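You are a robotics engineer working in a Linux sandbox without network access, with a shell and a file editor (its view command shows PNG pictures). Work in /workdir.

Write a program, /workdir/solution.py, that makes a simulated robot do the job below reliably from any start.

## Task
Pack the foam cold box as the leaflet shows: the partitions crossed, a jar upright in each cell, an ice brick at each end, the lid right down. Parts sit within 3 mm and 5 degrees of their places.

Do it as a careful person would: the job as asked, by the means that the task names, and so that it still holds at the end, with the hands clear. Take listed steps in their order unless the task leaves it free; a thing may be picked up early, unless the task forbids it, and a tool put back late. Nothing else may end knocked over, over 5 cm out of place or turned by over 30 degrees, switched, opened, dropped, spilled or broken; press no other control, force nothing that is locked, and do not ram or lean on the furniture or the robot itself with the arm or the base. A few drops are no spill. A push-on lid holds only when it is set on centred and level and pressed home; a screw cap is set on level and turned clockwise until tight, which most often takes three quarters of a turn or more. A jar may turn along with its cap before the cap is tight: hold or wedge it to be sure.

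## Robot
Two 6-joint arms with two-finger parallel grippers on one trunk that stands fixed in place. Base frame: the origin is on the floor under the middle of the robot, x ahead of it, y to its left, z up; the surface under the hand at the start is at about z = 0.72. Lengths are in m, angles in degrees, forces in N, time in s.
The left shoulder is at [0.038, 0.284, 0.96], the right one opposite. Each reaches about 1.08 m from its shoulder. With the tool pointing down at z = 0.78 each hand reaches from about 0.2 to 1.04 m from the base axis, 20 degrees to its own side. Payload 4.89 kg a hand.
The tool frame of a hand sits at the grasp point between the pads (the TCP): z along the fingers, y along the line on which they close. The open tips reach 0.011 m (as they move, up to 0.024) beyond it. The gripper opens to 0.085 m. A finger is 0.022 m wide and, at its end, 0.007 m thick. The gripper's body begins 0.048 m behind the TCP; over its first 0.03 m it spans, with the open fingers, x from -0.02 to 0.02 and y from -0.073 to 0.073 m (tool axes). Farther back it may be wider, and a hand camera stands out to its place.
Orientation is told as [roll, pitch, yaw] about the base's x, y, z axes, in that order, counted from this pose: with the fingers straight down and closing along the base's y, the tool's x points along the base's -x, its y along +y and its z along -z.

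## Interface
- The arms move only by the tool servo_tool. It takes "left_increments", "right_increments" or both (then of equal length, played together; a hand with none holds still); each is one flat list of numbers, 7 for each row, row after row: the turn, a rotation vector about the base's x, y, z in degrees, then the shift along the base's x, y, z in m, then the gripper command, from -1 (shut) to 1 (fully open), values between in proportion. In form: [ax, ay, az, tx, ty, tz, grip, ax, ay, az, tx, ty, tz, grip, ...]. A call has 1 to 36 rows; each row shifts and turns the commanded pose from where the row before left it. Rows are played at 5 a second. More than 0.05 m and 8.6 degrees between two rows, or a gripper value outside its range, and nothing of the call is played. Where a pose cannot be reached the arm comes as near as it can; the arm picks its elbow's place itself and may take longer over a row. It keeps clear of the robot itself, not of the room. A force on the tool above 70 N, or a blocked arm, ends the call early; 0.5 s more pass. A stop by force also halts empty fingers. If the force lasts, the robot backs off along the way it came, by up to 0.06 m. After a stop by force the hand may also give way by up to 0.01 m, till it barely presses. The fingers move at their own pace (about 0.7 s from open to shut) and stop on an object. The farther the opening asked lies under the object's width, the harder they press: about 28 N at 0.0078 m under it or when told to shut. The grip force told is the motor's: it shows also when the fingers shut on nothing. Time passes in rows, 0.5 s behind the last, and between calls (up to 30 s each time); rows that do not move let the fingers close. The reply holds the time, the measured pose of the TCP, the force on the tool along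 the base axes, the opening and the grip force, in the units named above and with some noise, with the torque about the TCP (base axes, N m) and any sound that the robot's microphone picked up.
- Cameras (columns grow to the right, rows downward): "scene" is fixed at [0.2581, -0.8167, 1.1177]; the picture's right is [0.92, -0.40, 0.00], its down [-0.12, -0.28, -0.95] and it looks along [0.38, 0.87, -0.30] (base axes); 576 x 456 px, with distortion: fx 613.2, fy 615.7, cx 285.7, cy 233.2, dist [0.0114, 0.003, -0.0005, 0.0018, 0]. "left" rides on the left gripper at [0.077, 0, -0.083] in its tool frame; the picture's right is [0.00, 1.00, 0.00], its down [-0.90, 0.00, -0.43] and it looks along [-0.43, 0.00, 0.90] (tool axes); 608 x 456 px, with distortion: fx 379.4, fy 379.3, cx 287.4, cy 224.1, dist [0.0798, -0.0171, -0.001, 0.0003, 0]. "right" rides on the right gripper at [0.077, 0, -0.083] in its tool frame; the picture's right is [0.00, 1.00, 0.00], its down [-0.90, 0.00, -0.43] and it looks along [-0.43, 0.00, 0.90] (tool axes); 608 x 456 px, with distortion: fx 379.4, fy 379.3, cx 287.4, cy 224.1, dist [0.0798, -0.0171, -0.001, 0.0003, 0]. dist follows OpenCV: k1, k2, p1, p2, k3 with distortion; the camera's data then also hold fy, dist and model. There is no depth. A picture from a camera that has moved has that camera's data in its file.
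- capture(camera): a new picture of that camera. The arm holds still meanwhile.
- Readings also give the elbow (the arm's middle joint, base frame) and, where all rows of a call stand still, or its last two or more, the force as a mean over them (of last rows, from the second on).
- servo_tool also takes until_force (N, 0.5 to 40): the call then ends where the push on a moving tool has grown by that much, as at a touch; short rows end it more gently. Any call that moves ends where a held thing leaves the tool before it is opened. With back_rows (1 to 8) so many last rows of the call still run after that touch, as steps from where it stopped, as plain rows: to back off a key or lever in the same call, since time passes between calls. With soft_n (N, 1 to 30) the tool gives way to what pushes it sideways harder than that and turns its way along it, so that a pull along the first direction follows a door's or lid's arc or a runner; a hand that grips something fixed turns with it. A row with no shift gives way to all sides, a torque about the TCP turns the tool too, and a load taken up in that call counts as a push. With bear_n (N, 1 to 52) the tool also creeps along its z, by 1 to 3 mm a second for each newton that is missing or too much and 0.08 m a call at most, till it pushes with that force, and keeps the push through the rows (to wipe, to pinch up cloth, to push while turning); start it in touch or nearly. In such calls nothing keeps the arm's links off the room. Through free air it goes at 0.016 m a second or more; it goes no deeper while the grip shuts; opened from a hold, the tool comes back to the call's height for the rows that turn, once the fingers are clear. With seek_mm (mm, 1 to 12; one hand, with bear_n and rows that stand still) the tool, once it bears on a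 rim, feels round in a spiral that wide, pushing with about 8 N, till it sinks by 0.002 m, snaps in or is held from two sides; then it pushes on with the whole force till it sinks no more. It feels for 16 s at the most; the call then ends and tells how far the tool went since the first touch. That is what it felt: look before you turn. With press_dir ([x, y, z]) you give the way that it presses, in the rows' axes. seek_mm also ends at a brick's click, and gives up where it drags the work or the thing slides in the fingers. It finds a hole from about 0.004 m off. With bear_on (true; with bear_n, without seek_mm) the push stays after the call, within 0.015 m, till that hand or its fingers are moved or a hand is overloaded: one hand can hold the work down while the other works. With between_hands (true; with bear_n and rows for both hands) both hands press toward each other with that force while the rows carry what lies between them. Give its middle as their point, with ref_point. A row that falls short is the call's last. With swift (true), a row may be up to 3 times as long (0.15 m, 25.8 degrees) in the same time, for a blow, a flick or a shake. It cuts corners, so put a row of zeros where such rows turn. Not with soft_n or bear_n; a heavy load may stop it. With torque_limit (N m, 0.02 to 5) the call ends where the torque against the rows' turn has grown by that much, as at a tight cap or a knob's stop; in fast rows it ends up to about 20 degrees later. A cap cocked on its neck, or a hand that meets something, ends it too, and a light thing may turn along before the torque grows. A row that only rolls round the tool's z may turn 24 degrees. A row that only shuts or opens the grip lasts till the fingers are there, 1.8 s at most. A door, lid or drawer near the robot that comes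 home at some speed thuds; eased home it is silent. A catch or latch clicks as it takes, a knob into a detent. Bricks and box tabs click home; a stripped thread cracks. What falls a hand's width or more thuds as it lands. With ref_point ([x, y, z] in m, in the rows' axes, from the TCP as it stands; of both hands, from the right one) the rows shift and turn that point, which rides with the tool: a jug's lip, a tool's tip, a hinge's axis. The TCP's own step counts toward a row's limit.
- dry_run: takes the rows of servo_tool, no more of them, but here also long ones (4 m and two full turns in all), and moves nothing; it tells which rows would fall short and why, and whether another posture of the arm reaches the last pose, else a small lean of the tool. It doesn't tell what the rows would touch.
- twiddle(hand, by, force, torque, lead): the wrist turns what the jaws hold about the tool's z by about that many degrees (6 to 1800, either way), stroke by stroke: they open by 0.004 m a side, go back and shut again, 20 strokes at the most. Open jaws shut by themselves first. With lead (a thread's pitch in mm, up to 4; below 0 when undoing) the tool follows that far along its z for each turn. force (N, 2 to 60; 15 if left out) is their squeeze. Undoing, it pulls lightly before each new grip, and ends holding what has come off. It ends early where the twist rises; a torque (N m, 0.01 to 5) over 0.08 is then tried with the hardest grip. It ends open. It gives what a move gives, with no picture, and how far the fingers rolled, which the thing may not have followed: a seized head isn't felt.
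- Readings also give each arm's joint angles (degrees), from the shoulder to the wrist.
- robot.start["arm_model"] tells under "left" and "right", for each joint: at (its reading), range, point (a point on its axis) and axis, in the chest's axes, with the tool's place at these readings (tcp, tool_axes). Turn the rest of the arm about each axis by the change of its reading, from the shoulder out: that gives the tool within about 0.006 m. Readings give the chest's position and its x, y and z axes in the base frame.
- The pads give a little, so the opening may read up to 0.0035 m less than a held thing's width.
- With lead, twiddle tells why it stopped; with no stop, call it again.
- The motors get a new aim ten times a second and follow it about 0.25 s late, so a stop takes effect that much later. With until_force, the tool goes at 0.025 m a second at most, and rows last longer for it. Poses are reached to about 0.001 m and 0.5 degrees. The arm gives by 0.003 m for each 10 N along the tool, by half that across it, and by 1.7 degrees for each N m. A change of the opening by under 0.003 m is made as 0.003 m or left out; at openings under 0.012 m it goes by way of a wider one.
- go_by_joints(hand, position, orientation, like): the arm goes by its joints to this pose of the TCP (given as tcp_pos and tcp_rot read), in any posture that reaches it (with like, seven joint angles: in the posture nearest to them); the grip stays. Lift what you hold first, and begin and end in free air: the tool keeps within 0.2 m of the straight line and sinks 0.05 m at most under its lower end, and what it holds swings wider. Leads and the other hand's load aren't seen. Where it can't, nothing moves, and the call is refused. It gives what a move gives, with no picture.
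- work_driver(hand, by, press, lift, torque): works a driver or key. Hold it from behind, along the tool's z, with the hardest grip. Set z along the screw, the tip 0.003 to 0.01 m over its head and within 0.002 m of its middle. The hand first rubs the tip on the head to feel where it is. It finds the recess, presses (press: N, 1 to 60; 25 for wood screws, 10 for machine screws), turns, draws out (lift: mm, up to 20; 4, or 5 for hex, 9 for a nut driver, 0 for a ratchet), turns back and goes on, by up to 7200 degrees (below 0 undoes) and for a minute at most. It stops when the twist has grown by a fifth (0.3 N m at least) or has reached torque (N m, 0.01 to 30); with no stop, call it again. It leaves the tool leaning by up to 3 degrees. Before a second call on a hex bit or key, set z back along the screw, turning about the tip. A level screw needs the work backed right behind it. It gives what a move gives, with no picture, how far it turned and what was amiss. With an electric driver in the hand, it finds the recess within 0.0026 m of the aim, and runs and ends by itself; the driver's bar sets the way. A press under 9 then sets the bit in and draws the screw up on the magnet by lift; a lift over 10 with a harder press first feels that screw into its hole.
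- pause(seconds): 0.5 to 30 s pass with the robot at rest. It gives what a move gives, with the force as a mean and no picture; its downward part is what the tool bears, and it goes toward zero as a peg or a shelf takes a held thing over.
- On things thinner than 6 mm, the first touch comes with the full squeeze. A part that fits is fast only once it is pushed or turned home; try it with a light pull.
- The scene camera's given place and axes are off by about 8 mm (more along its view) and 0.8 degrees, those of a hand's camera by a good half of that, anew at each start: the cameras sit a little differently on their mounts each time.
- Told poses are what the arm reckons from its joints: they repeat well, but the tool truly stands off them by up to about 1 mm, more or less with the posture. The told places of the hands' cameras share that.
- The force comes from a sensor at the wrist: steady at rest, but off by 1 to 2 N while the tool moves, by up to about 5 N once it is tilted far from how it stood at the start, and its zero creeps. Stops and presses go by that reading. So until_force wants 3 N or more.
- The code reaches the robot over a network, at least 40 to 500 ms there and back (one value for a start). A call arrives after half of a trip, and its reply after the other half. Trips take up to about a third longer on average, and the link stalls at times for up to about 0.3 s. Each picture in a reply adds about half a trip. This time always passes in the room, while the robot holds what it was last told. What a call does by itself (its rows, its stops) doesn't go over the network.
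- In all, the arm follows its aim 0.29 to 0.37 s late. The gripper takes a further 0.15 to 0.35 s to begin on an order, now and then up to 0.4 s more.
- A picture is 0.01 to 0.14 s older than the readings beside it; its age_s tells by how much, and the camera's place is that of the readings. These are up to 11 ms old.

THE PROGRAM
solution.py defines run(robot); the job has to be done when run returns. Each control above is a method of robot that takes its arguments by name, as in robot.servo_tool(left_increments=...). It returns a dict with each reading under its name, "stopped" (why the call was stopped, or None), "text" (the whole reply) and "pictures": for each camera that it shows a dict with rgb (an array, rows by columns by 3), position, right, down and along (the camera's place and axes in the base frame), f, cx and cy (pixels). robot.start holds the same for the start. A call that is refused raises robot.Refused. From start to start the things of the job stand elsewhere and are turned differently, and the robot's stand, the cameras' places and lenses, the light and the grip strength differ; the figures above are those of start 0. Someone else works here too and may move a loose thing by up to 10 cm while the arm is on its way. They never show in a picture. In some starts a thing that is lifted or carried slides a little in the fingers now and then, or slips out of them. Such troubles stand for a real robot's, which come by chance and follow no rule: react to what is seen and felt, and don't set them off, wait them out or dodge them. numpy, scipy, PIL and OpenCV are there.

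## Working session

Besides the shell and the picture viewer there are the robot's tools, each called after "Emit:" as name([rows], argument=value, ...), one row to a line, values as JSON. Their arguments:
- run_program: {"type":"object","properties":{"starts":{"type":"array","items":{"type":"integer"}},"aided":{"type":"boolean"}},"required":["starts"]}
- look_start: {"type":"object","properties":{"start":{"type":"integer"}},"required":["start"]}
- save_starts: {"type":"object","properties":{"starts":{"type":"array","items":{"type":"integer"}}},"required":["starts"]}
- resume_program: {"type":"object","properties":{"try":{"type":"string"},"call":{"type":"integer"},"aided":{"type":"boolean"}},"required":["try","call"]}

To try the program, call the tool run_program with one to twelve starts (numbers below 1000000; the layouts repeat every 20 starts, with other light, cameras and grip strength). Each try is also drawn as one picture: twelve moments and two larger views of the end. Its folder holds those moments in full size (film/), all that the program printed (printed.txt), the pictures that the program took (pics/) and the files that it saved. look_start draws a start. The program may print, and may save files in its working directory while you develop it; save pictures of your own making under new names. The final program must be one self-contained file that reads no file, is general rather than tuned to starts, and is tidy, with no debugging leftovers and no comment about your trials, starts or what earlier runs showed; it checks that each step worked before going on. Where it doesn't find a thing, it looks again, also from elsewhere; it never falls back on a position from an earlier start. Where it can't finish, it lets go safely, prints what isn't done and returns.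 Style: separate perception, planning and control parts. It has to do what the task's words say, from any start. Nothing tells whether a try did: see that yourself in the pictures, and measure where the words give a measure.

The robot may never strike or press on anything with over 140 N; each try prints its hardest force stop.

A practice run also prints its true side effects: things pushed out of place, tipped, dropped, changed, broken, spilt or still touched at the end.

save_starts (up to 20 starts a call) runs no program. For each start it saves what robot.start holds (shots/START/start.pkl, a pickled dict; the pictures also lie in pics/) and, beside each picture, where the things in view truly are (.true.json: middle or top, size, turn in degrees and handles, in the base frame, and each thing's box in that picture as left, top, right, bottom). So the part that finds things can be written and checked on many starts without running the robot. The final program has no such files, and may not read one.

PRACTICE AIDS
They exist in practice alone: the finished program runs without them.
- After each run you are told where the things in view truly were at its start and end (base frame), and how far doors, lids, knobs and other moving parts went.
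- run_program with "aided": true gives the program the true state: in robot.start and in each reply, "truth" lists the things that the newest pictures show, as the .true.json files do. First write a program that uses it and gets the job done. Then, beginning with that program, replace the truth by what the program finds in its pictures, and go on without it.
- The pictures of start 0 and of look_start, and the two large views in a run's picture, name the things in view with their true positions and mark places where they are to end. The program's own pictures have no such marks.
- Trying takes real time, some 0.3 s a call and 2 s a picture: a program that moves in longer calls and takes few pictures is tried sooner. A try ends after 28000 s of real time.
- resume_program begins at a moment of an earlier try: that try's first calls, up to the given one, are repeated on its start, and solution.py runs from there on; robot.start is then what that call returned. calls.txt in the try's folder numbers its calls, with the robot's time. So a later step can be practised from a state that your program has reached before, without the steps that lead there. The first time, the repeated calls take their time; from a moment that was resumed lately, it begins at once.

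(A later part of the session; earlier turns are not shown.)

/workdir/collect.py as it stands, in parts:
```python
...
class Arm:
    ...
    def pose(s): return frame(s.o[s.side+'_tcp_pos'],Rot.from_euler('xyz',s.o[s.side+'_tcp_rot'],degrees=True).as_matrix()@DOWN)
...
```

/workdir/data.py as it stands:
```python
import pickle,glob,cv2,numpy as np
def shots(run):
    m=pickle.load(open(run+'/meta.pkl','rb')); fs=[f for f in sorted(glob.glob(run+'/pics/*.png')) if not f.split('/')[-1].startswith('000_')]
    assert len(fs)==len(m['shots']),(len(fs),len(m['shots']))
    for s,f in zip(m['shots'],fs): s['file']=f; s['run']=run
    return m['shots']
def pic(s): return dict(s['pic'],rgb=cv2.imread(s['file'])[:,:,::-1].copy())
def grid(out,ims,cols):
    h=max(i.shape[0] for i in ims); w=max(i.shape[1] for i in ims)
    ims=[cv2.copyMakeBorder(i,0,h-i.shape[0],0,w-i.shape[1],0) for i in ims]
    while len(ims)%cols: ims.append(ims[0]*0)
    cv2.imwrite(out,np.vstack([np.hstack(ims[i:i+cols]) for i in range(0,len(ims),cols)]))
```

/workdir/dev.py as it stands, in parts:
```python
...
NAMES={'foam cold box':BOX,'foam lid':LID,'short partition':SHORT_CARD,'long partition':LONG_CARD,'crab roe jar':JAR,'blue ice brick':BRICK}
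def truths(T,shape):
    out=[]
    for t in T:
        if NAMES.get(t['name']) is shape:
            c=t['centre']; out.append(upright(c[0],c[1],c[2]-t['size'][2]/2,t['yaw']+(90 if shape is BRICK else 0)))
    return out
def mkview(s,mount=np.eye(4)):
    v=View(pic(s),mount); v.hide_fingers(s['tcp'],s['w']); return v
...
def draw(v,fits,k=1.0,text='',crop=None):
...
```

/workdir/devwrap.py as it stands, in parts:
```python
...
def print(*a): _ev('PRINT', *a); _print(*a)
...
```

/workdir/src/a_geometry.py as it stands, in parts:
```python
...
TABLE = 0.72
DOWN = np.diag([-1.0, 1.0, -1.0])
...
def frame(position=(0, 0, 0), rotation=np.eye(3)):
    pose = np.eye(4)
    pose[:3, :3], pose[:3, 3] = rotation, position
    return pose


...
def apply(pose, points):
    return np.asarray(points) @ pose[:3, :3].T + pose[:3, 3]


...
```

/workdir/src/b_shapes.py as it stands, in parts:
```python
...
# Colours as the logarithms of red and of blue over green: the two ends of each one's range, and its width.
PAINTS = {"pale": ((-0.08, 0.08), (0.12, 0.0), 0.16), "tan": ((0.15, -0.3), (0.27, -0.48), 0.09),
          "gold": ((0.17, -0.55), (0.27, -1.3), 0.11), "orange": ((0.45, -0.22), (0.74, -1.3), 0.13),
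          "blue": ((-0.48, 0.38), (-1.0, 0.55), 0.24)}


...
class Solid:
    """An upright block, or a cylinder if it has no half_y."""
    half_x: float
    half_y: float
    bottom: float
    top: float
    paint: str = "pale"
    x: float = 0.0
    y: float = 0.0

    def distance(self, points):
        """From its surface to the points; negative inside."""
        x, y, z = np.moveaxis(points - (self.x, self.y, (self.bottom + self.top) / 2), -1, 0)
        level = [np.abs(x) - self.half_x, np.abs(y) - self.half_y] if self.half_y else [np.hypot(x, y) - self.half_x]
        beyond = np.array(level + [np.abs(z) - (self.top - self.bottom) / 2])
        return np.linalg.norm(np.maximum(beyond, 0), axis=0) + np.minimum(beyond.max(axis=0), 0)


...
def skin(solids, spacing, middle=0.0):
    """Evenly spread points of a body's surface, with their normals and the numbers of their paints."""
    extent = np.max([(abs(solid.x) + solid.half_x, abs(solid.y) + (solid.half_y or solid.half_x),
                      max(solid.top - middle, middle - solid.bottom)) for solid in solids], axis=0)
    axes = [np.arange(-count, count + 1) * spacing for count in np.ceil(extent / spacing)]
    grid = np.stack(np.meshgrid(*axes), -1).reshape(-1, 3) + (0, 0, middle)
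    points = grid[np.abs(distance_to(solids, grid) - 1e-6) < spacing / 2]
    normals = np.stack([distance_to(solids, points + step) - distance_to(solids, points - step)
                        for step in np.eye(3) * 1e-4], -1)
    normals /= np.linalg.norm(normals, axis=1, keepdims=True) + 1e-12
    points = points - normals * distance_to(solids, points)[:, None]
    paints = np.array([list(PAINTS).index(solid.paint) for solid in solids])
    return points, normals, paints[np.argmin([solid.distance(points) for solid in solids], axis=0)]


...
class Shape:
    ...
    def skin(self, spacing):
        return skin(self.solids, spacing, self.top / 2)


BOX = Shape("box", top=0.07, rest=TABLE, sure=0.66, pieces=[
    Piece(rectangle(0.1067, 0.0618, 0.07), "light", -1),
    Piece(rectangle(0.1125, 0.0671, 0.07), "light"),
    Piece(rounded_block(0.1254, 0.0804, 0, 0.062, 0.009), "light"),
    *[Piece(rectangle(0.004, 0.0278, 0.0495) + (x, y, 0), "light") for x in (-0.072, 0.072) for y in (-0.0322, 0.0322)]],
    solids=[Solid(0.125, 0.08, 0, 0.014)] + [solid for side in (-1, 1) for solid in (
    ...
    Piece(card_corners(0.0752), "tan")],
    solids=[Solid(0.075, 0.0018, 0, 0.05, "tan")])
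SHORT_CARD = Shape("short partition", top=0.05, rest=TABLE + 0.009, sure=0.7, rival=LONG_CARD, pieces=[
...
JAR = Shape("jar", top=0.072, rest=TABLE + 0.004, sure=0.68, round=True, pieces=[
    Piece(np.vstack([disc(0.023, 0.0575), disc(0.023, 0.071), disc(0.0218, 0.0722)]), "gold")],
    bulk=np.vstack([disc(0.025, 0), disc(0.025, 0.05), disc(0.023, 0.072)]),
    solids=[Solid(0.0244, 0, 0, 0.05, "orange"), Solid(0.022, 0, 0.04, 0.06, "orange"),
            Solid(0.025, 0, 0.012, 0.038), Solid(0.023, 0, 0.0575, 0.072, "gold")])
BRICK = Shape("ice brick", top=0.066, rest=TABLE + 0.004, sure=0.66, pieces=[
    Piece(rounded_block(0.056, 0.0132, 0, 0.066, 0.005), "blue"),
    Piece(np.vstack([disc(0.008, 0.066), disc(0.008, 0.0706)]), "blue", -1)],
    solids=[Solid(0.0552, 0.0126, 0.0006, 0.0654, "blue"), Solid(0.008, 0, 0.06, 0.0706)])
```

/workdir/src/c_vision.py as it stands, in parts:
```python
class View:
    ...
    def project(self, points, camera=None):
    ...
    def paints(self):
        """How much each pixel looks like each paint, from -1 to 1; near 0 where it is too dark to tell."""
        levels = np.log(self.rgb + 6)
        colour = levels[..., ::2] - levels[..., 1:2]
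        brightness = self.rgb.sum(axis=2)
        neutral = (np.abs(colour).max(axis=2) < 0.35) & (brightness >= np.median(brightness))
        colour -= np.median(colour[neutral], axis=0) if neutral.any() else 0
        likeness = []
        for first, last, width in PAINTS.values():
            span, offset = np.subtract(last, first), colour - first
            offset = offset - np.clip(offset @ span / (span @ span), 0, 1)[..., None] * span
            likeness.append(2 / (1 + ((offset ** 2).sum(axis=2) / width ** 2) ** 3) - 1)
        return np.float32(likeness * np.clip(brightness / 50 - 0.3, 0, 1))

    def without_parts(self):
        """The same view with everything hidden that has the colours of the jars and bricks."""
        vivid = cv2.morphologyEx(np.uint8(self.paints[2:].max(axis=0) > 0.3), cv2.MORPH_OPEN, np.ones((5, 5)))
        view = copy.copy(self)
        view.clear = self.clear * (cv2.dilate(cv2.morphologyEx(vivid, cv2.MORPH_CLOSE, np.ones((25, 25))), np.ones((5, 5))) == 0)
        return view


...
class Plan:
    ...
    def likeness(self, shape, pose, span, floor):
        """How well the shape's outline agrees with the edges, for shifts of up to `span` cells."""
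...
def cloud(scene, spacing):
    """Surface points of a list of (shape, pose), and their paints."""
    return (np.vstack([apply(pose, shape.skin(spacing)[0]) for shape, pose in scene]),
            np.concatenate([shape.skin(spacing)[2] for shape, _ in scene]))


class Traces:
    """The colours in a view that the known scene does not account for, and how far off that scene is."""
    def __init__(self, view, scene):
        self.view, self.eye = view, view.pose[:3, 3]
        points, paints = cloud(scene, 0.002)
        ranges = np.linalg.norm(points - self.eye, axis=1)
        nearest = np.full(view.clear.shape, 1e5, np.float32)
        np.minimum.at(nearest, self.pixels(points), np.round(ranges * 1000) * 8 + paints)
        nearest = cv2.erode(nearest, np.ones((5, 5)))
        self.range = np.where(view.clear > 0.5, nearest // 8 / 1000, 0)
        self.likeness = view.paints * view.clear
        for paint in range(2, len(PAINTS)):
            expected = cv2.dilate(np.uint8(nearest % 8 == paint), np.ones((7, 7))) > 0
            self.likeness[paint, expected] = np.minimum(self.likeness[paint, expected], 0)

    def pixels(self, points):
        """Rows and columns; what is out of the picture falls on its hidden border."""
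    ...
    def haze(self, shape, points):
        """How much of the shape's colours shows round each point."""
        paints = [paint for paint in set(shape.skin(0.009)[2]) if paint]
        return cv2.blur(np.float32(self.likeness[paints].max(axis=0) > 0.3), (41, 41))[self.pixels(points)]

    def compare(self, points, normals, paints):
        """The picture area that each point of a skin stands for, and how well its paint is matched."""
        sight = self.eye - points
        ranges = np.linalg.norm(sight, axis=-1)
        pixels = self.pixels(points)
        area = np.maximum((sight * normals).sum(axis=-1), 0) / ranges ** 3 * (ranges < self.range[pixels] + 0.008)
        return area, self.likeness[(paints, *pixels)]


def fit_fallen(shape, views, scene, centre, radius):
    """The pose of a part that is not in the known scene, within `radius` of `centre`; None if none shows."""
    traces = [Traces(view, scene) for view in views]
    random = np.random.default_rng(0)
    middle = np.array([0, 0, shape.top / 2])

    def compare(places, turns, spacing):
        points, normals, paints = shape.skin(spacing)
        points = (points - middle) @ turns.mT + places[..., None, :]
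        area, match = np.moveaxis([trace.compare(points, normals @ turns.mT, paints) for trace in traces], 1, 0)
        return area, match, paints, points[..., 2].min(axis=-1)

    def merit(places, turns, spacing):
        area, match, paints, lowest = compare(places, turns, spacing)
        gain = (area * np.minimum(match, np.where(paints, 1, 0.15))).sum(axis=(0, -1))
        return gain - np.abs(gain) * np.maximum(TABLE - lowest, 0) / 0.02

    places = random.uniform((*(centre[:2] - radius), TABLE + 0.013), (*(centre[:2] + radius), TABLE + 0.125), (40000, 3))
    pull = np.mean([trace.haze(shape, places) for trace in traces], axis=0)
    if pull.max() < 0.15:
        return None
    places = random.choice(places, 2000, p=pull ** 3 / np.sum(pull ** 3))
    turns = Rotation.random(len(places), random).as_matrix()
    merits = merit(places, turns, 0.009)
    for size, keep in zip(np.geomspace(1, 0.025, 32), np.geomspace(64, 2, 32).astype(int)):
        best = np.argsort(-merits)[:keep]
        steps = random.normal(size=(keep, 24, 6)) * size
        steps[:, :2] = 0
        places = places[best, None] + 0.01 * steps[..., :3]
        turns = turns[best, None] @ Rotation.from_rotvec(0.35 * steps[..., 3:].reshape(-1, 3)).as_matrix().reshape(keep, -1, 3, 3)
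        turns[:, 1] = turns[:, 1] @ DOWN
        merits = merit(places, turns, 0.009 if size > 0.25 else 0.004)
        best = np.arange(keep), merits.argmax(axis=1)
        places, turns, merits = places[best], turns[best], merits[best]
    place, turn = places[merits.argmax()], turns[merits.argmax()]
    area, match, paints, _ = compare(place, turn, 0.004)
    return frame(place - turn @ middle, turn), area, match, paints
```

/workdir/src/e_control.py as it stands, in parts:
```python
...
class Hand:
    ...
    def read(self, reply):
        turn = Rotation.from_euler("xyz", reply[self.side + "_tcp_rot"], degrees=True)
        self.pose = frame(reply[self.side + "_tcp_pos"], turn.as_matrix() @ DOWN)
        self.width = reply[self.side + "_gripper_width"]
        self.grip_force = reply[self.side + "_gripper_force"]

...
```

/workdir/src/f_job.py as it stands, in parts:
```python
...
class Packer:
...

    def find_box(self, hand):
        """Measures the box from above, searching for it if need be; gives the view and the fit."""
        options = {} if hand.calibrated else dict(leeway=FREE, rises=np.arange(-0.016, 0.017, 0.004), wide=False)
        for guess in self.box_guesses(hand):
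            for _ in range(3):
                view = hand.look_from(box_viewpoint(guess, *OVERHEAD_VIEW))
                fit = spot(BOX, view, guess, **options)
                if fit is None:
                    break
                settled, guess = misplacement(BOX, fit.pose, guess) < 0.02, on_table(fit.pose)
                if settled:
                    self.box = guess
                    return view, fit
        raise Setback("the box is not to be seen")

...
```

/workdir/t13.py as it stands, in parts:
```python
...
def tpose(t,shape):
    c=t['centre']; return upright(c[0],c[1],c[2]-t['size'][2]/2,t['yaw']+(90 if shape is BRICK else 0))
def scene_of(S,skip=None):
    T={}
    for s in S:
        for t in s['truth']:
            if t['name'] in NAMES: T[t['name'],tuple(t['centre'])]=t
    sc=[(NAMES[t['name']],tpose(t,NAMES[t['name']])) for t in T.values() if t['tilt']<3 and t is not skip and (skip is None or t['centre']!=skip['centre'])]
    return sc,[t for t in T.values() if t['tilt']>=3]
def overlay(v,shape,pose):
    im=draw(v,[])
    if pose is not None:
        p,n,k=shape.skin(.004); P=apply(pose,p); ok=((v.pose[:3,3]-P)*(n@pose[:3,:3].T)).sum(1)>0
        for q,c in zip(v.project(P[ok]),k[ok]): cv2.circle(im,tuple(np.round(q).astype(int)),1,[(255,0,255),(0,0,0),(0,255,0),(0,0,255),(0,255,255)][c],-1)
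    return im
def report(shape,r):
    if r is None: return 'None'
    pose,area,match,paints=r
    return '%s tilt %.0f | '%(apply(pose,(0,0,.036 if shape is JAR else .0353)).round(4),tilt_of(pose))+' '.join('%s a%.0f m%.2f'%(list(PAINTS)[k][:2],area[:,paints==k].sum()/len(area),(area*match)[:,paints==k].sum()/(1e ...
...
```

View /workdir/tmp/a.png

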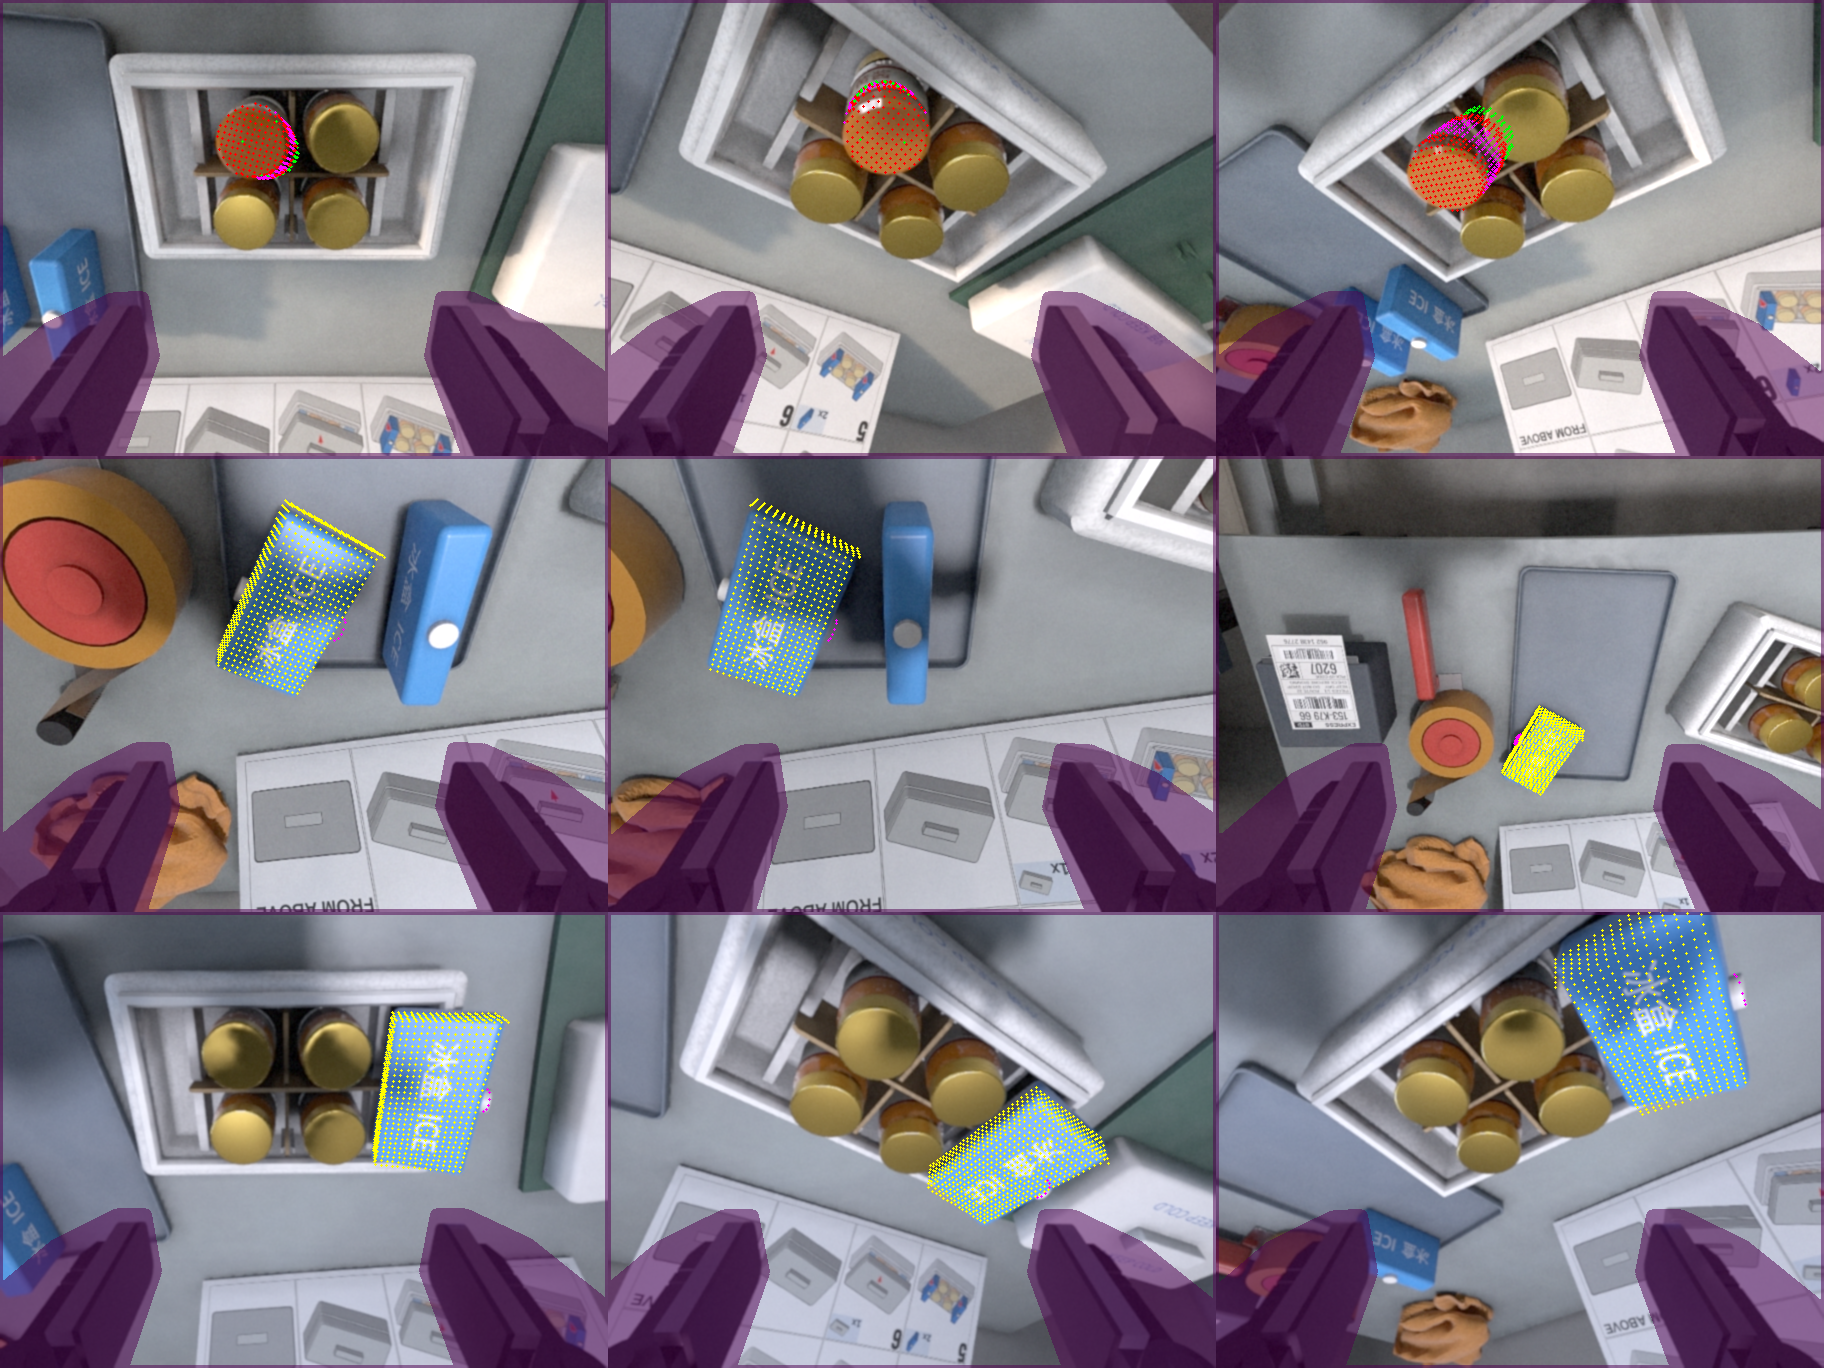

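```bash
cd /workdir && cat > t14.py <<'E'
from dev import *
ims=[]
for r,k in (('34',54),('34',55),('38',69),('37',None),('31',None),('36',None)):
    S=shots('runs/011_start'+r)
    if k is None: k=[i for i,s in enumerate(S) if s['side']=='right' and 'measure' in s['name']][0]
    v=mkview(S[k],S[k]['mount']); p=np.clip(v.paints,0,1)
    m=np.dstack([p[4]+p[0]*.35,p[2]+p[0]*.35+p[1]*.0,p[3]+p[0]*.35])+p[1][...,None]*(.7,0,.7)
    ims+=[draw(v,[],crop=(130,0,480,330),k=1.3),cv2.resize(np.uint8(np.clip(m,0,1)*255)[:330,130:480],None,fx=1.3,fy=1.3)]
grid('tmp/a.png',ims,4)
E
python3 t14.py
```

```text
(no output)
```

View /workdir/tmp/a.png

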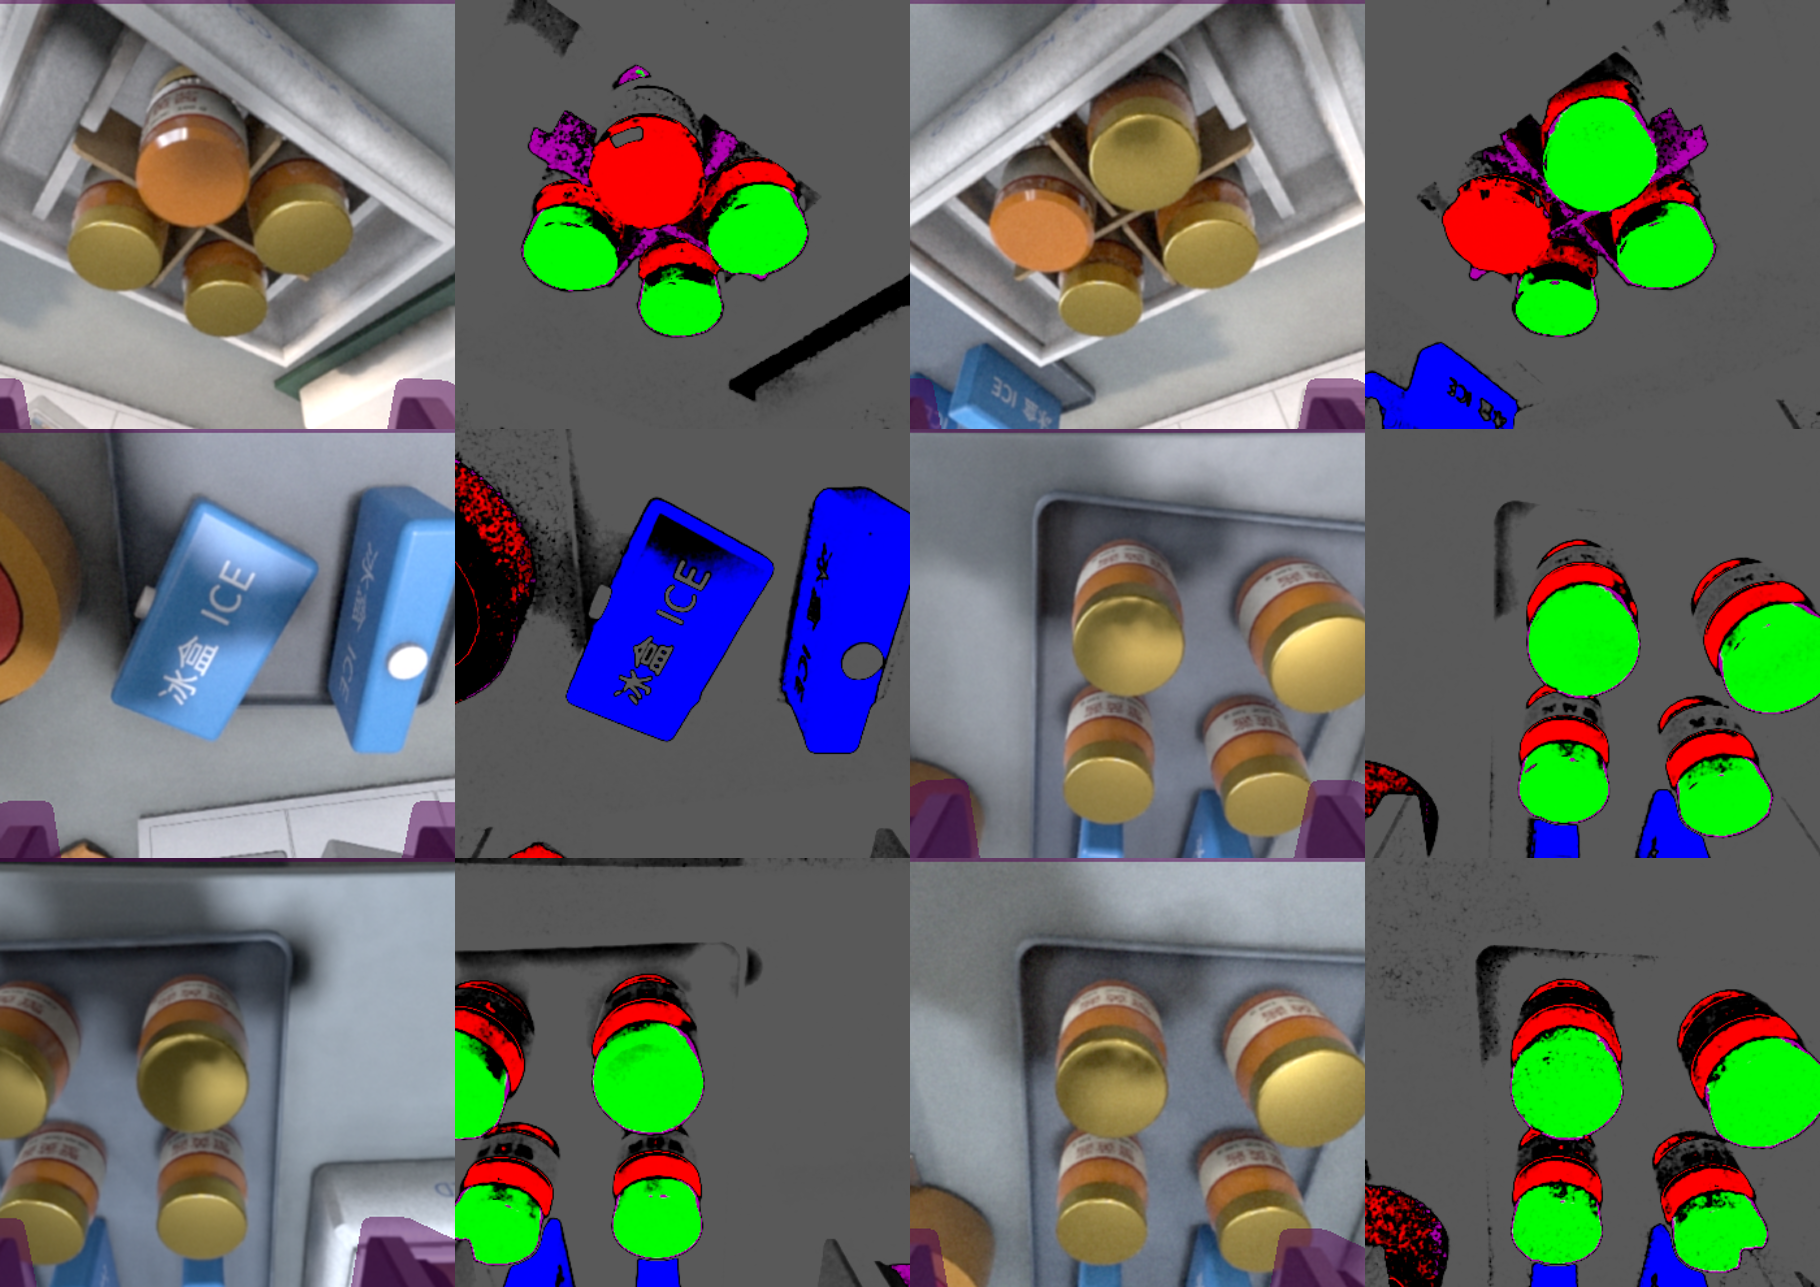

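```bash
cd /workdir && python3 - <<'E'
s=open('src/b_shapes.py').read()
s=s.replace('''PAINTS = {"pale": ((-0.08, 0.08), (0.12, 0.0), 0.16), "tan": ((0.15, -0.3), (0.27, -0.48), 0.09),
          "gold": ((0.17, -0.55), (0.27, -1.3), 0.11), "orange": ((0.45, -0.22), (0.74, -1.3), 0.13),
          "blue": ((-0.48, 0.38), (-1.0, 0.55), 0.24)}
''','''COLOURS = {"gold": ((0.18, -0.55), (0.28, -1.3), 0.12), "orange": ((0.45, -0.22), (0.76, -1.3), 0.13),
           "blue": ((-0.46, 0.37), (-1.0, 0.55), 0.24)}
PAINTS = ["plain", *COLOURS]
''').replace('list(PAINTS).index','PAINTS.index').replace('paint: str = "pale"','paint: str = "plain"').replace(', 0.05, "tan")',', 0.05)')
s=s.replace('''Solid(0.022, 0, 0.04, 0.06, "orange")''','''Solid(0.022, 0, 0.03, 0.069, "orange")''').replace("Solid(0.008, 0, 0.06, 0.0706)","Solid(0.008, 0, 0.05, 0.0706)")
open('src/b_shapes.py','w').write(s)
s=open('src/c_vision.py').read()
s=s.replace("for first, last, width in PAINTS.values()","for first, last, width in COLOURS.values()")
s=s.replace('''        return np.float32(likeness * np.clip(brightness / 50 - 0.3, 0, 1))''','''        plain = np.minimum(-np.max(likeness, axis=0), 0.1)
        return np.float32([plain, *likeness] * np.clip(brightness / 50 - 0.3, 0, 1))''').replace("self.paints[2:].max(axis=0) > 0.3","self.paints[0] < -0.3")
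s=s.replace('''        self.likeness = view.paints * view.clear
        for paint in range(2, len(PAINTS)):
            expected = cv2.dilate(np.uint8(nearest % 8 == paint), np.ones((7, 7))) > 0
            self.likeness[paint, expected] = np.minimum(self.likeness[paint, expected], 0)
''','''        likeness = view.paints * view.clear
        for paint in range(1, len(PAINTS)):
            expected = cv2.dilate(np.uint8(nearest % 8 == paint), np.ones((7, 7))) > 0
            likeness[paint, expected] = np.minimum(likeness[paint, expected], 0)
        self.likeness = np.array([cv2.GaussianBlur(image, (0, 0), 2.0) for image in likeness])
''')
a=s.index('def fit_fallen')
s=s[:a]+'''def fit_fallen(shape, views, scene, centre, radius):
    """The pose of a part that is not in the known scene, within `radius` of `centre`; None if none shows."""
    traces = [Traces(view, scene) for view in views]
    random = np.random.default_rng(0)
    middle = np.array([0, 0, shape.top / 2])

    def compare(places, turns, spacing):
        points, normals, paints = shape.skin(spacing)
        points = (points - middle) @ turns.mT + places[..., None, :]
        area, match = np.moveaxis([trace.compare(points, normals @ turns.mT, paints) for trace in traces], 1, 0)
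        return area, match, paints, points[..., 2].min(axis=-1)

    def merit(places, turns, spacing):
        area, match, _, lowest = compare(places, turns, spacing)
        gain = (area * match).sum(axis=(0, -1))
        return gain - np.abs(gain) * np.maximum(TABLE - lowest, 0) / 0.02

    def moved(places, turns, steps):
        twists = Rotation.from_rotvec(0.35 * steps[..., 3:].reshape(-1, 3)).as_matrix()
        return places + 0.01 * steps[..., :3], turns @ twists.reshape(*steps.shape[:-1], 3, 3)

    places = random.uniform((*(centre[:2] - radius), TABLE + 0.013), (*(centre[:2] + radius), TABLE + 0.125), (40000, 3))
    pull = np.mean([trace.haze(shape, places) for trace in traces], axis=0)
    if pull.max() < 0.15:
        return None
    places = random.choice(places, 2000, p=pull ** 3 / np.sum(pull ** 3))
    turns = Rotation.random(len(places), random).as_matrix()
    merits = merit(places, turns, 0.008)
    for size, keep in zip(np.geomspace(1, 0.15, 20), np.geomspace(80, 8, 20).astype(int)):
        best = np.argsort(-merits)[:keep]
        steps = random.normal(size=(keep, 24, 6)) * size
        steps[:, :2] = 0
        places, turns = moved(places[best, None], turns[best, None], steps)
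        turns[:, 1] = turns[:, 1] @ DOWN
        merits = merit(places, turns, 0.008)
        best = np.arange(keep), merits.argmax(axis=1)
        places, turns, merits = places[best], turns[best], merits[best]
    place, turn = places[merits.argmax()], turns[merits.argmax()]
    step, spread = np.zeros(6), 0.1 * np.eye(6)
    for _ in range(16):
        steps = random.multivariate_normal(step, spread, 100)
        best = steps[np.argsort(-merit(*moved(place, turn, steps), 0.003))[:16]]
        step, spread = best.mean(axis=0), (best - step).T @ (best - step) / len(best)
    place, turn = moved(place, turn, step)
    turn = max((turn, turn @ DOWN), key=lambda turn: merit(place, turn, 0.002))
    area, match, paints, _ = compare(place, turn, 0.004)
    return frame(place - turn @ middle, turn), area, match, paints
'''
open('src/c_vision.py','w').write(s)
s=open('t13.py').read()
s=s.replace("[(255,0,255),(0,0,0),(0,255,0)","[(255,0,255),(0,255,0)")
open('t13.py','w').write(s)
E
python3 t13.py
cat > t15.py <<'E'
from t13 import *
import sys
for r in sys.argv[1:]:
    S=shots('runs/011_start'+r)
    ks=[i for i,s in enumerate(S[:-2]) if 'inspect' in s['name'] and 'find_box' in s['name'] and 'inspect' in S[i+2]['name']]
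    for k in (ks[3],ks[-1]):
        Q=S[k:k+3]; V=[mkview(s,s['mount']) for s in Q]; box=truths(Q[0]['truth'],BOX)[0]
        sc,_=scene_of(Q)
        print(r,k,'none:',[report(sh,fit_fallen(sh,V,sc,box[:3,3],.14)) for sh in (JAR,BRICK)])
        for sh in (JAR,BRICK):
            T=[t for t in Q[0]['truth'] if NAMES.get(t['name']) is sh and np.linalg.norm(np.array(t['centre'][:2])-box[:2,3])<.1 and t['tilt']<3]
            if T:
                sc,_=scene_of(Q,T[0]); res=fit_fallen(sh,V,sc,box[:3,3],.14)
                print('   ',sh.name,res and ((apply(res[0],(0,0,T[0]['size'][2]/2))-T[0]['centre'])*1000).round(1),report(sh,res))
E
python3 t15.py 31 32 33 36 37 39 40 41
```

```text
34 [0.634, -0.079, 0.77] 180 [ 0.6441 -0.072   0.7694] tilt 156 | pl a256 m-0.05 go a27 m-0.53 or a2011 m0.77 2.6s
34 [0.634, -0.079, 0.77] 180 [ 0.6417 -0.0639  0.7786] tilt 141 | pl a7 m-0.25 go a7 m-0.96 or a618 m0.79 0.8s
38 [0.822, -0.259, 0.743] 89 [ 0.8213 -0.2589  0.7432] tilt 89 | pl a58 m0.08 bl a5848 m0.75 2.5s
38 [0.822, -0.259, 0.743] 89 [ 0.8237 -0.2581  0.7403] tilt 97 | pl a19 m0.06 bl a1501 m0.71 1.3s
30 [0.696, 0.053, 0.803] 71 [0.6961 0.0478 0.8003] tilt 111 | pl a47 m-0.09 bl a5563 m0.69 3.6s
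31 34 none: ['None', 'None']
    jar [-2.5 -4.  -0.6] [ 0.7635 -0.013   0.7694] tilt 8 | pl a60 m0.02 go a1203 m0.87 or a431 m0.14
31 67 none: ['None', 'None']
    jar [ 0.1 -4.7  0.9] [ 0.7041 -0.0157  0.7709] tilt 7 | pl a143 m0.04 go a1601 m0.88 or a453 m0.04
    ice brick [ 1.5  7.9 -8.8] [0.7344 0.0538 0.7604] tilt 165 | pl a0 m0.00 bl a2429 m0.63
32 34 none: ['None', 'None']
    jar [-1.8 -2.6 -1.2] [ 0.7212 -0.0106  0.7688] tilt 6 | pl a51 m0.05 go a1264 m0.87 or a430 m0.09
32 67 none: ['None', 'None']
    jar [-1.1  2.8  0.2] [ 0.6609 -0.0752  0.7702] tilt 6 | pl a137 m0.01 go a1652 m0.90 or a468 m0.06
    ice brick [  1.4 -11.   -9.9] [ 0.6944 -0.1459  0.7593] tilt 163 | pl a0 m0.00 bl a2441 m0.54
33 33 none: ['None', 'None']
    jar [-1.5 -3.1 -1.2] [0.7315 0.0439 0.7688] tilt 7 | pl a54 m0.03 go a1188 m0.87 or a432 m0.20
33 76 none: ['None', 'None']
    jar [-0.7 -4.5  0.8] [0.6713 0.0345 0.7708] tilt 9 | pl a121 m0.03 go a1572 m0.91 or a471 m0.09
    ice brick [  0.7   8.7 -10. ] [0.6957 0.1066 0.7592] tilt 164 | pl a0 m0.00 bl a2365 m0.64
36 49 none: ['None', 'None']
    jar [-2.  -2.7 -0.6] [ 0.747  -0.0107  0.7694] tilt 7 | pl a53 m0.02 go a1196 m0.87 or a451 m0.13
36 82 none: ['None', 'None']
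    jar [-1.1  1.8 -0.3] [ 0.6859 -0.0762  0.7697] tilt 5 | pl a126 m0.01 go a1585 m0.89 or a448 m0.14
    ice brick [  1.9  -9.7 -10.3] [ 0.7209 -0.1427  0.7589] tilt 164 | pl a0 m0.00 bl a2362 m0.56
37 34 none: ['None', 'None']
    jar [-2.5 -2.3 -0.8] [ 0.7275 -0.0073  0.7692] tilt 7 | pl a57 m0.04 go a1190 m0.87 or a431 m0.10
37 71 none: ['None', 'None']
    jar [-1.8  1.6 -0.5] [ 0.6662 -0.0734  0.7695] tilt 4 | pl a110 m0.02 go a1595 m0.90 or a407 m0.05
    ice brick [ 1.6 -7.  -5.1] [ 0.7016 -0.1381  0.7637] tilt 14 | pl a122 m-0.14 bl a2306 m0.58
39 34 none: ['None', 'None']
    jar [-2.7 -1.2 -0.8] [ 0.7263 -0.0252  0.7692] tilt 7 | pl a73 m0.04 go a1286 m0.88 or a476 m0.15
39 78 none: ['None', 'None']
    jar [ 2.1  2.  -0.2] [ 0.6481 -0.063   0.7698] tilt 6 | pl a144 m0.01 go a1654 m0.83 or a428 m0.00
    ice brick [ -0.1 -10.2 -11.1] [ 0.6539 -0.1381  0.7581] tilt 164 | pl a0 m0.00 bl a2409 m0.56
40 36 none: ['None', 'None']
    jar [-1.8 -2.4 -0.7] [ 0.6882 -0.0124  0.7693] tilt 6 | pl a63 m0.05 go a1228 m0.88 or a447 m0.18
40 69 none: ['None', 'None']
    jar [ 0.1 -3.7  0.8] [ 0.6291 -0.0127  0.7708] tilt 7 | pl a158 m0.04 go a1623 m0.91 or a472 m0.09
    ice brick [ 2.4  8.2 -9.3] [0.6624 0.0551 0.7599] tilt 164 | pl a0 m0.00 bl a2473 m0.66
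41 34 none: ['None', 'None']
    jar [-2.6 -2.5 -0.7] [ 0.7294 -0.0075  0.7693] tilt 5 | pl a65 m0.05 go a1296 m0.87 or a447 m0.02
41 67 none: ['None', 'None']
    jar [-2.3  2.3 -0.1] [ 0.6687 -0.0717  0.7699] tilt 6 | pl a143 m0.01 go a1698 m0.90 or a492 m0.04
    ice brick [  1.6 -10.6 -10.5] [ 0.7026 -0.1405  0.7587] tilt 163 | pl a0 m0.00 bl a2466 m0.54
```

```bash
cd /workdir && cat > t16.py <<'E'
from t13 import *
def show(shape,pose,V,sc,half=75,k=3):
    ims=[]
    for v in V:
        tr=Traces(v,sc); p,n,pt=shape.skin(.003); P=apply(pose,p); a,m=tr.compare(P,n@pose[:3,:3].T,pt)
        c=v.project(apply(pose,(0,0,.045))).astype(int); c=np.clip(c,half,(608-half,456-half)); o=c-half
        im=draw(v,[],k=k,crop=(*o,*(c+half)))
        for q,aa,mm,t in zip(v.project(P),a,m,pt):
            if aa>0: cv2.circle(im,tuple(((q-o+.5)*k).astype(int)),2 if t else 1,(0,255,0) if mm>.05 else (0,0,255) if mm<-.3 else (255,255,0),-1)
        ims.append(im)
    return ims
if __name__=='__main__':
  ims=[]
  S=shots('runs/011_start31'); Q=S[67:70]; V=[mkview(s,s['mount']) for s in Q]; box=truths(Q[0]['truth'],BOX)[0]
  for sh in (JAR,BRICK):
    T=[t for t in Q[0]['truth'] if NAMES.get(t['name']) is sh and np.linalg.norm(np.array(t['centre'][:2])-box[:2,3])<.1]
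    ims+=show(sh,tpose(T[0],sh),V,scene_of(Q,T[0])[0],half=100 if sh is BRICK else 75,k=2.25 if sh is BRICK else 3)
  S=shots('runs/011_start34'); Q=S[53:56]; V=[mkview(s,s['mount']) for s in Q]; sc,st=scene_of(Q)
  ims+=show(JAR,frame(np.add(st[0]['centre'],(0,0,.036)),DOWN),V,sc)
  grid('tmp/a.png',ims,3)
E
python3 t16.py
```

```text
(no output)
```

View /workdir/tmp/a.png

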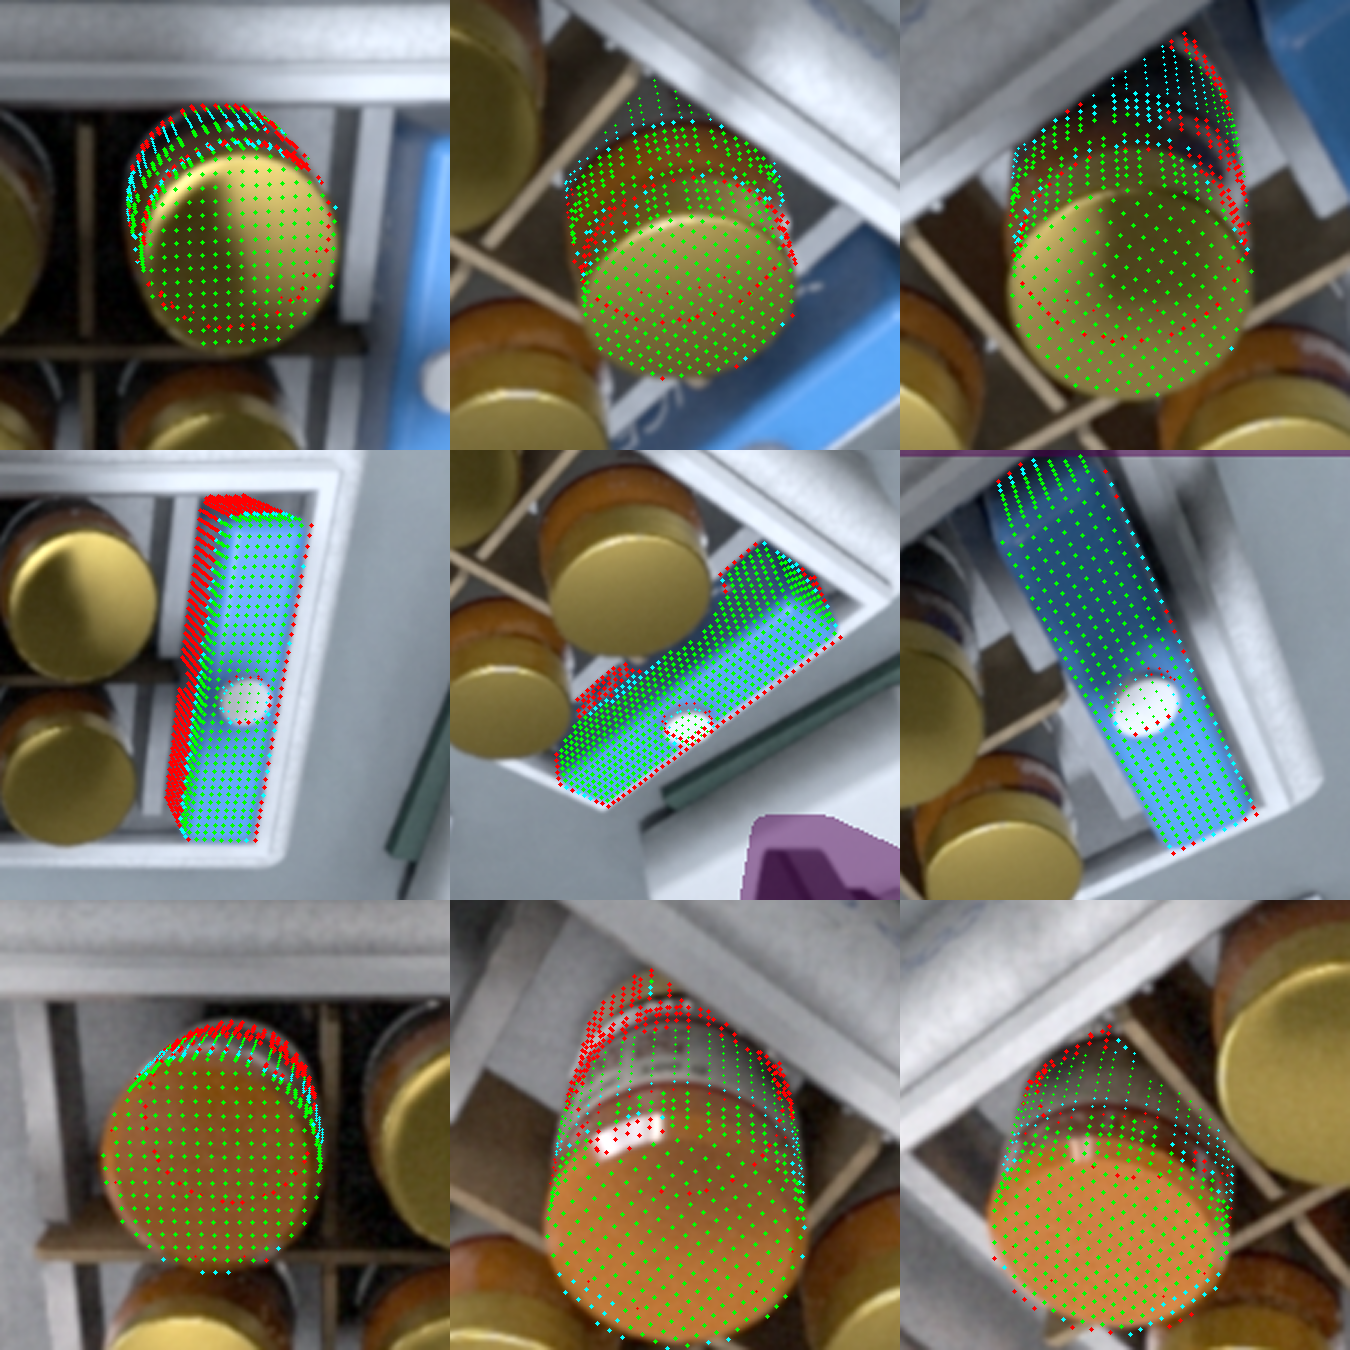

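```bash
cd /workdir && python3 - <<'E'
s=open('src/b_shapes.py').read()
a=s.index('    solids=[Solid(0.0244'); b=s.index('BRICK =')
s=s[:a]+'''    solids=[Solid(0.02399, 0, 0, 0.071, "orange"), Solid(0.024, 0, 0.012, 0.038), Solid(0.024, 0, 0.0575, 0.072, "gold")])
'''+s[b:]
open('src/b_shapes.py','w').write(s)
s=open('src/c_vision.py').read()
s=s.replace('''        area = np.maximum((sight * normals).sum(axis=-1), 0) / ranges ** 3 * (ranges < self.range[pixels] + 0.008)
        return area, self.likeness[(paints, *pixels)]
''','''        facing = np.maximum((sight * normals).sum(axis=-1), 0) / ranges * (ranges < self.range[pixels] + 0.005)
        return facing / ranges ** 2, np.maximum(self.likeness[(paints, *pixels)], -np.minimum(4 * facing ** 2, 1))
''')
s=s.replace('''        points = (points - middle) @ turns.mT + places[..., None, :]
        area, match = np.moveaxis([trace.compare(points, normals @ turns.mT, paints) for trace in traces], 1, 0)
        return area, match, paints, points[..., 2].min(axis=-1)
''','''        points, normals = (points - middle) @ turns.mT + places[..., None, :], normals @ turns.mT
        area, match = np.moveaxis([trace.compare(points, normals, paints) for trace in traces], 1, 0)
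        return area, match, paints, taken[voxels(points - 0.004 * normals)].mean(axis=-1)
''').replace('''        area, match, _, lowest = compare(places, turns, spacing)
        gain = (area * match).sum(axis=(0, -1))
        return gain - np.abs(gain) * np.maximum(TABLE - lowest, 0) / 0.02
''','''        area, match, _, overlap = compare(places, turns, spacing)
        gain = (area * match).sum(axis=(0, -1))
        return gain - 4 * overlap * np.abs(gain)
''').replace('''    def compare(places, turns, spacing):
''','''    def voxels(points):
        cells = (points - (centre[0] - 0.36, centre[1] - 0.36, TABLE - 0.003)) / 0.003
        return tuple(np.moveaxis(np.clip(cells, 0, (239, 239, 79)).astype(int), -1, 0))

    taken = np.zeros((240, 240, 80), bool)
    taken[..., 0] = taken[voxels(cloud(scene, 0.002)[0])] = True

    def compare(places, turns, spacing):
''')
open('src/c_vision.py','w').write(s)
E
python3 t13.py; python3 t15.py 31 32 33 36
```

```text
34 [0.634, -0.079, 0.77] 180 [ 0.6312 -0.0787  0.7712] tilt 180 | pl a427 m0.01 go a31 m-0.15 or a1998 m0.75 2.4s
34 [0.634, -0.079, 0.77] 180 [ 0.6243 -0.0893  0.8087] tilt 156 | pl a50 m0.06 go a17 m-0.03 or a728 m0.66 0.9s
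38 [0.822, -0.259, 0.743] 89 [ 0.8207 -0.2585  0.7437] tilt 97 | pl a50 m0.05 bl a5881 m0.76 2.8s
38 [0.822, -0.259, 0.743] 89 [ 0.822  -0.2588  0.742 ] tilt 100 | pl a17 m0.08 bl a1494 m0.71 1.6s
30 [0.696, 0.053, 0.803] 71 [0.6952 0.0528 0.8027] tilt 68 | pl a57 m0.05 bl a5586 m0.71 3.8s
31 34 none: ['None', 'None']
    jar [-2.9 -1.9  1.8] [ 0.7631 -0.0109  0.7718] tilt 3 | pl a65 m-0.00 go a1421 m0.74 or a374 m0.39
31 67 none: ['None', 'None']
    jar [-0.4 -2.3  1.7] [ 0.7036 -0.0133  0.7717] tilt 2 | pl a162 m0.02 go a1821 m0.79 or a351 m0.38
    ice brick [-0.9  0.4 -1.2] [0.7321 0.0464 0.7676] tilt 2 | pl a125 m-0.02 bl a2466 m0.63
32 34 none: ['None', 'None']
    jar [-2.5 -1.3  1.6] [ 0.7205 -0.0093  0.7716] tilt 2 | pl a62 m0.01 go a1494 m0.73 or a359 m0.42
32 67 none: ['None', 'None']
    jar [-1.   0.4  1.2] [ 0.661  -0.0776  0.7712] tilt 1 | pl a139 m-0.01 go a1892 m0.79 or a359 m0.51
    ice brick [ 0.3 -1.2 -1.4] [ 0.6933 -0.1362  0.7674] tilt 0 | pl a126 m0.03 bl a2558 m0.52
33 33 none: ['None', 'None']
    jar [-2.1 -1.7  1.6] [0.7309 0.0453 0.7716] tilt 2 | pl a60 m-0.01 go a1418 m0.73 or a361 m0.53
33 76 none: ['None', 'None']
    jar [-0.9 -3.3  2.3] [0.6711 0.0357 0.7723] tilt 4 | pl a133 m0.01 go a1811 m0.81 or a371 m0.48
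    ice brick [ 0.5  0.2 -0.6] [0.6955 0.0982 0.7682] tilt 2 | pl a123 m0.04 bl a2450 m0.64
36 49 none: ['None', 'None']
    jar [-2.1 -1.1  1.8] [ 0.7469 -0.0091  0.7718] tilt 3 | pl a71 m-0.02 go a1423 m0.74 or a383 m0.40
36 82 none: ['None', 'None']
    jar [-1.1  0.7  1.6] [ 0.6859 -0.0773  0.7716] tilt 2 | pl a147 m-0.03 go a1815 m0.79 or a359 m0.53
    ice brick [-1.7 -1.6 -1.2] [ 0.7173 -0.1346  0.7676] tilt 2 | pl a124 m-0.05 bl a2449 m0.55
```

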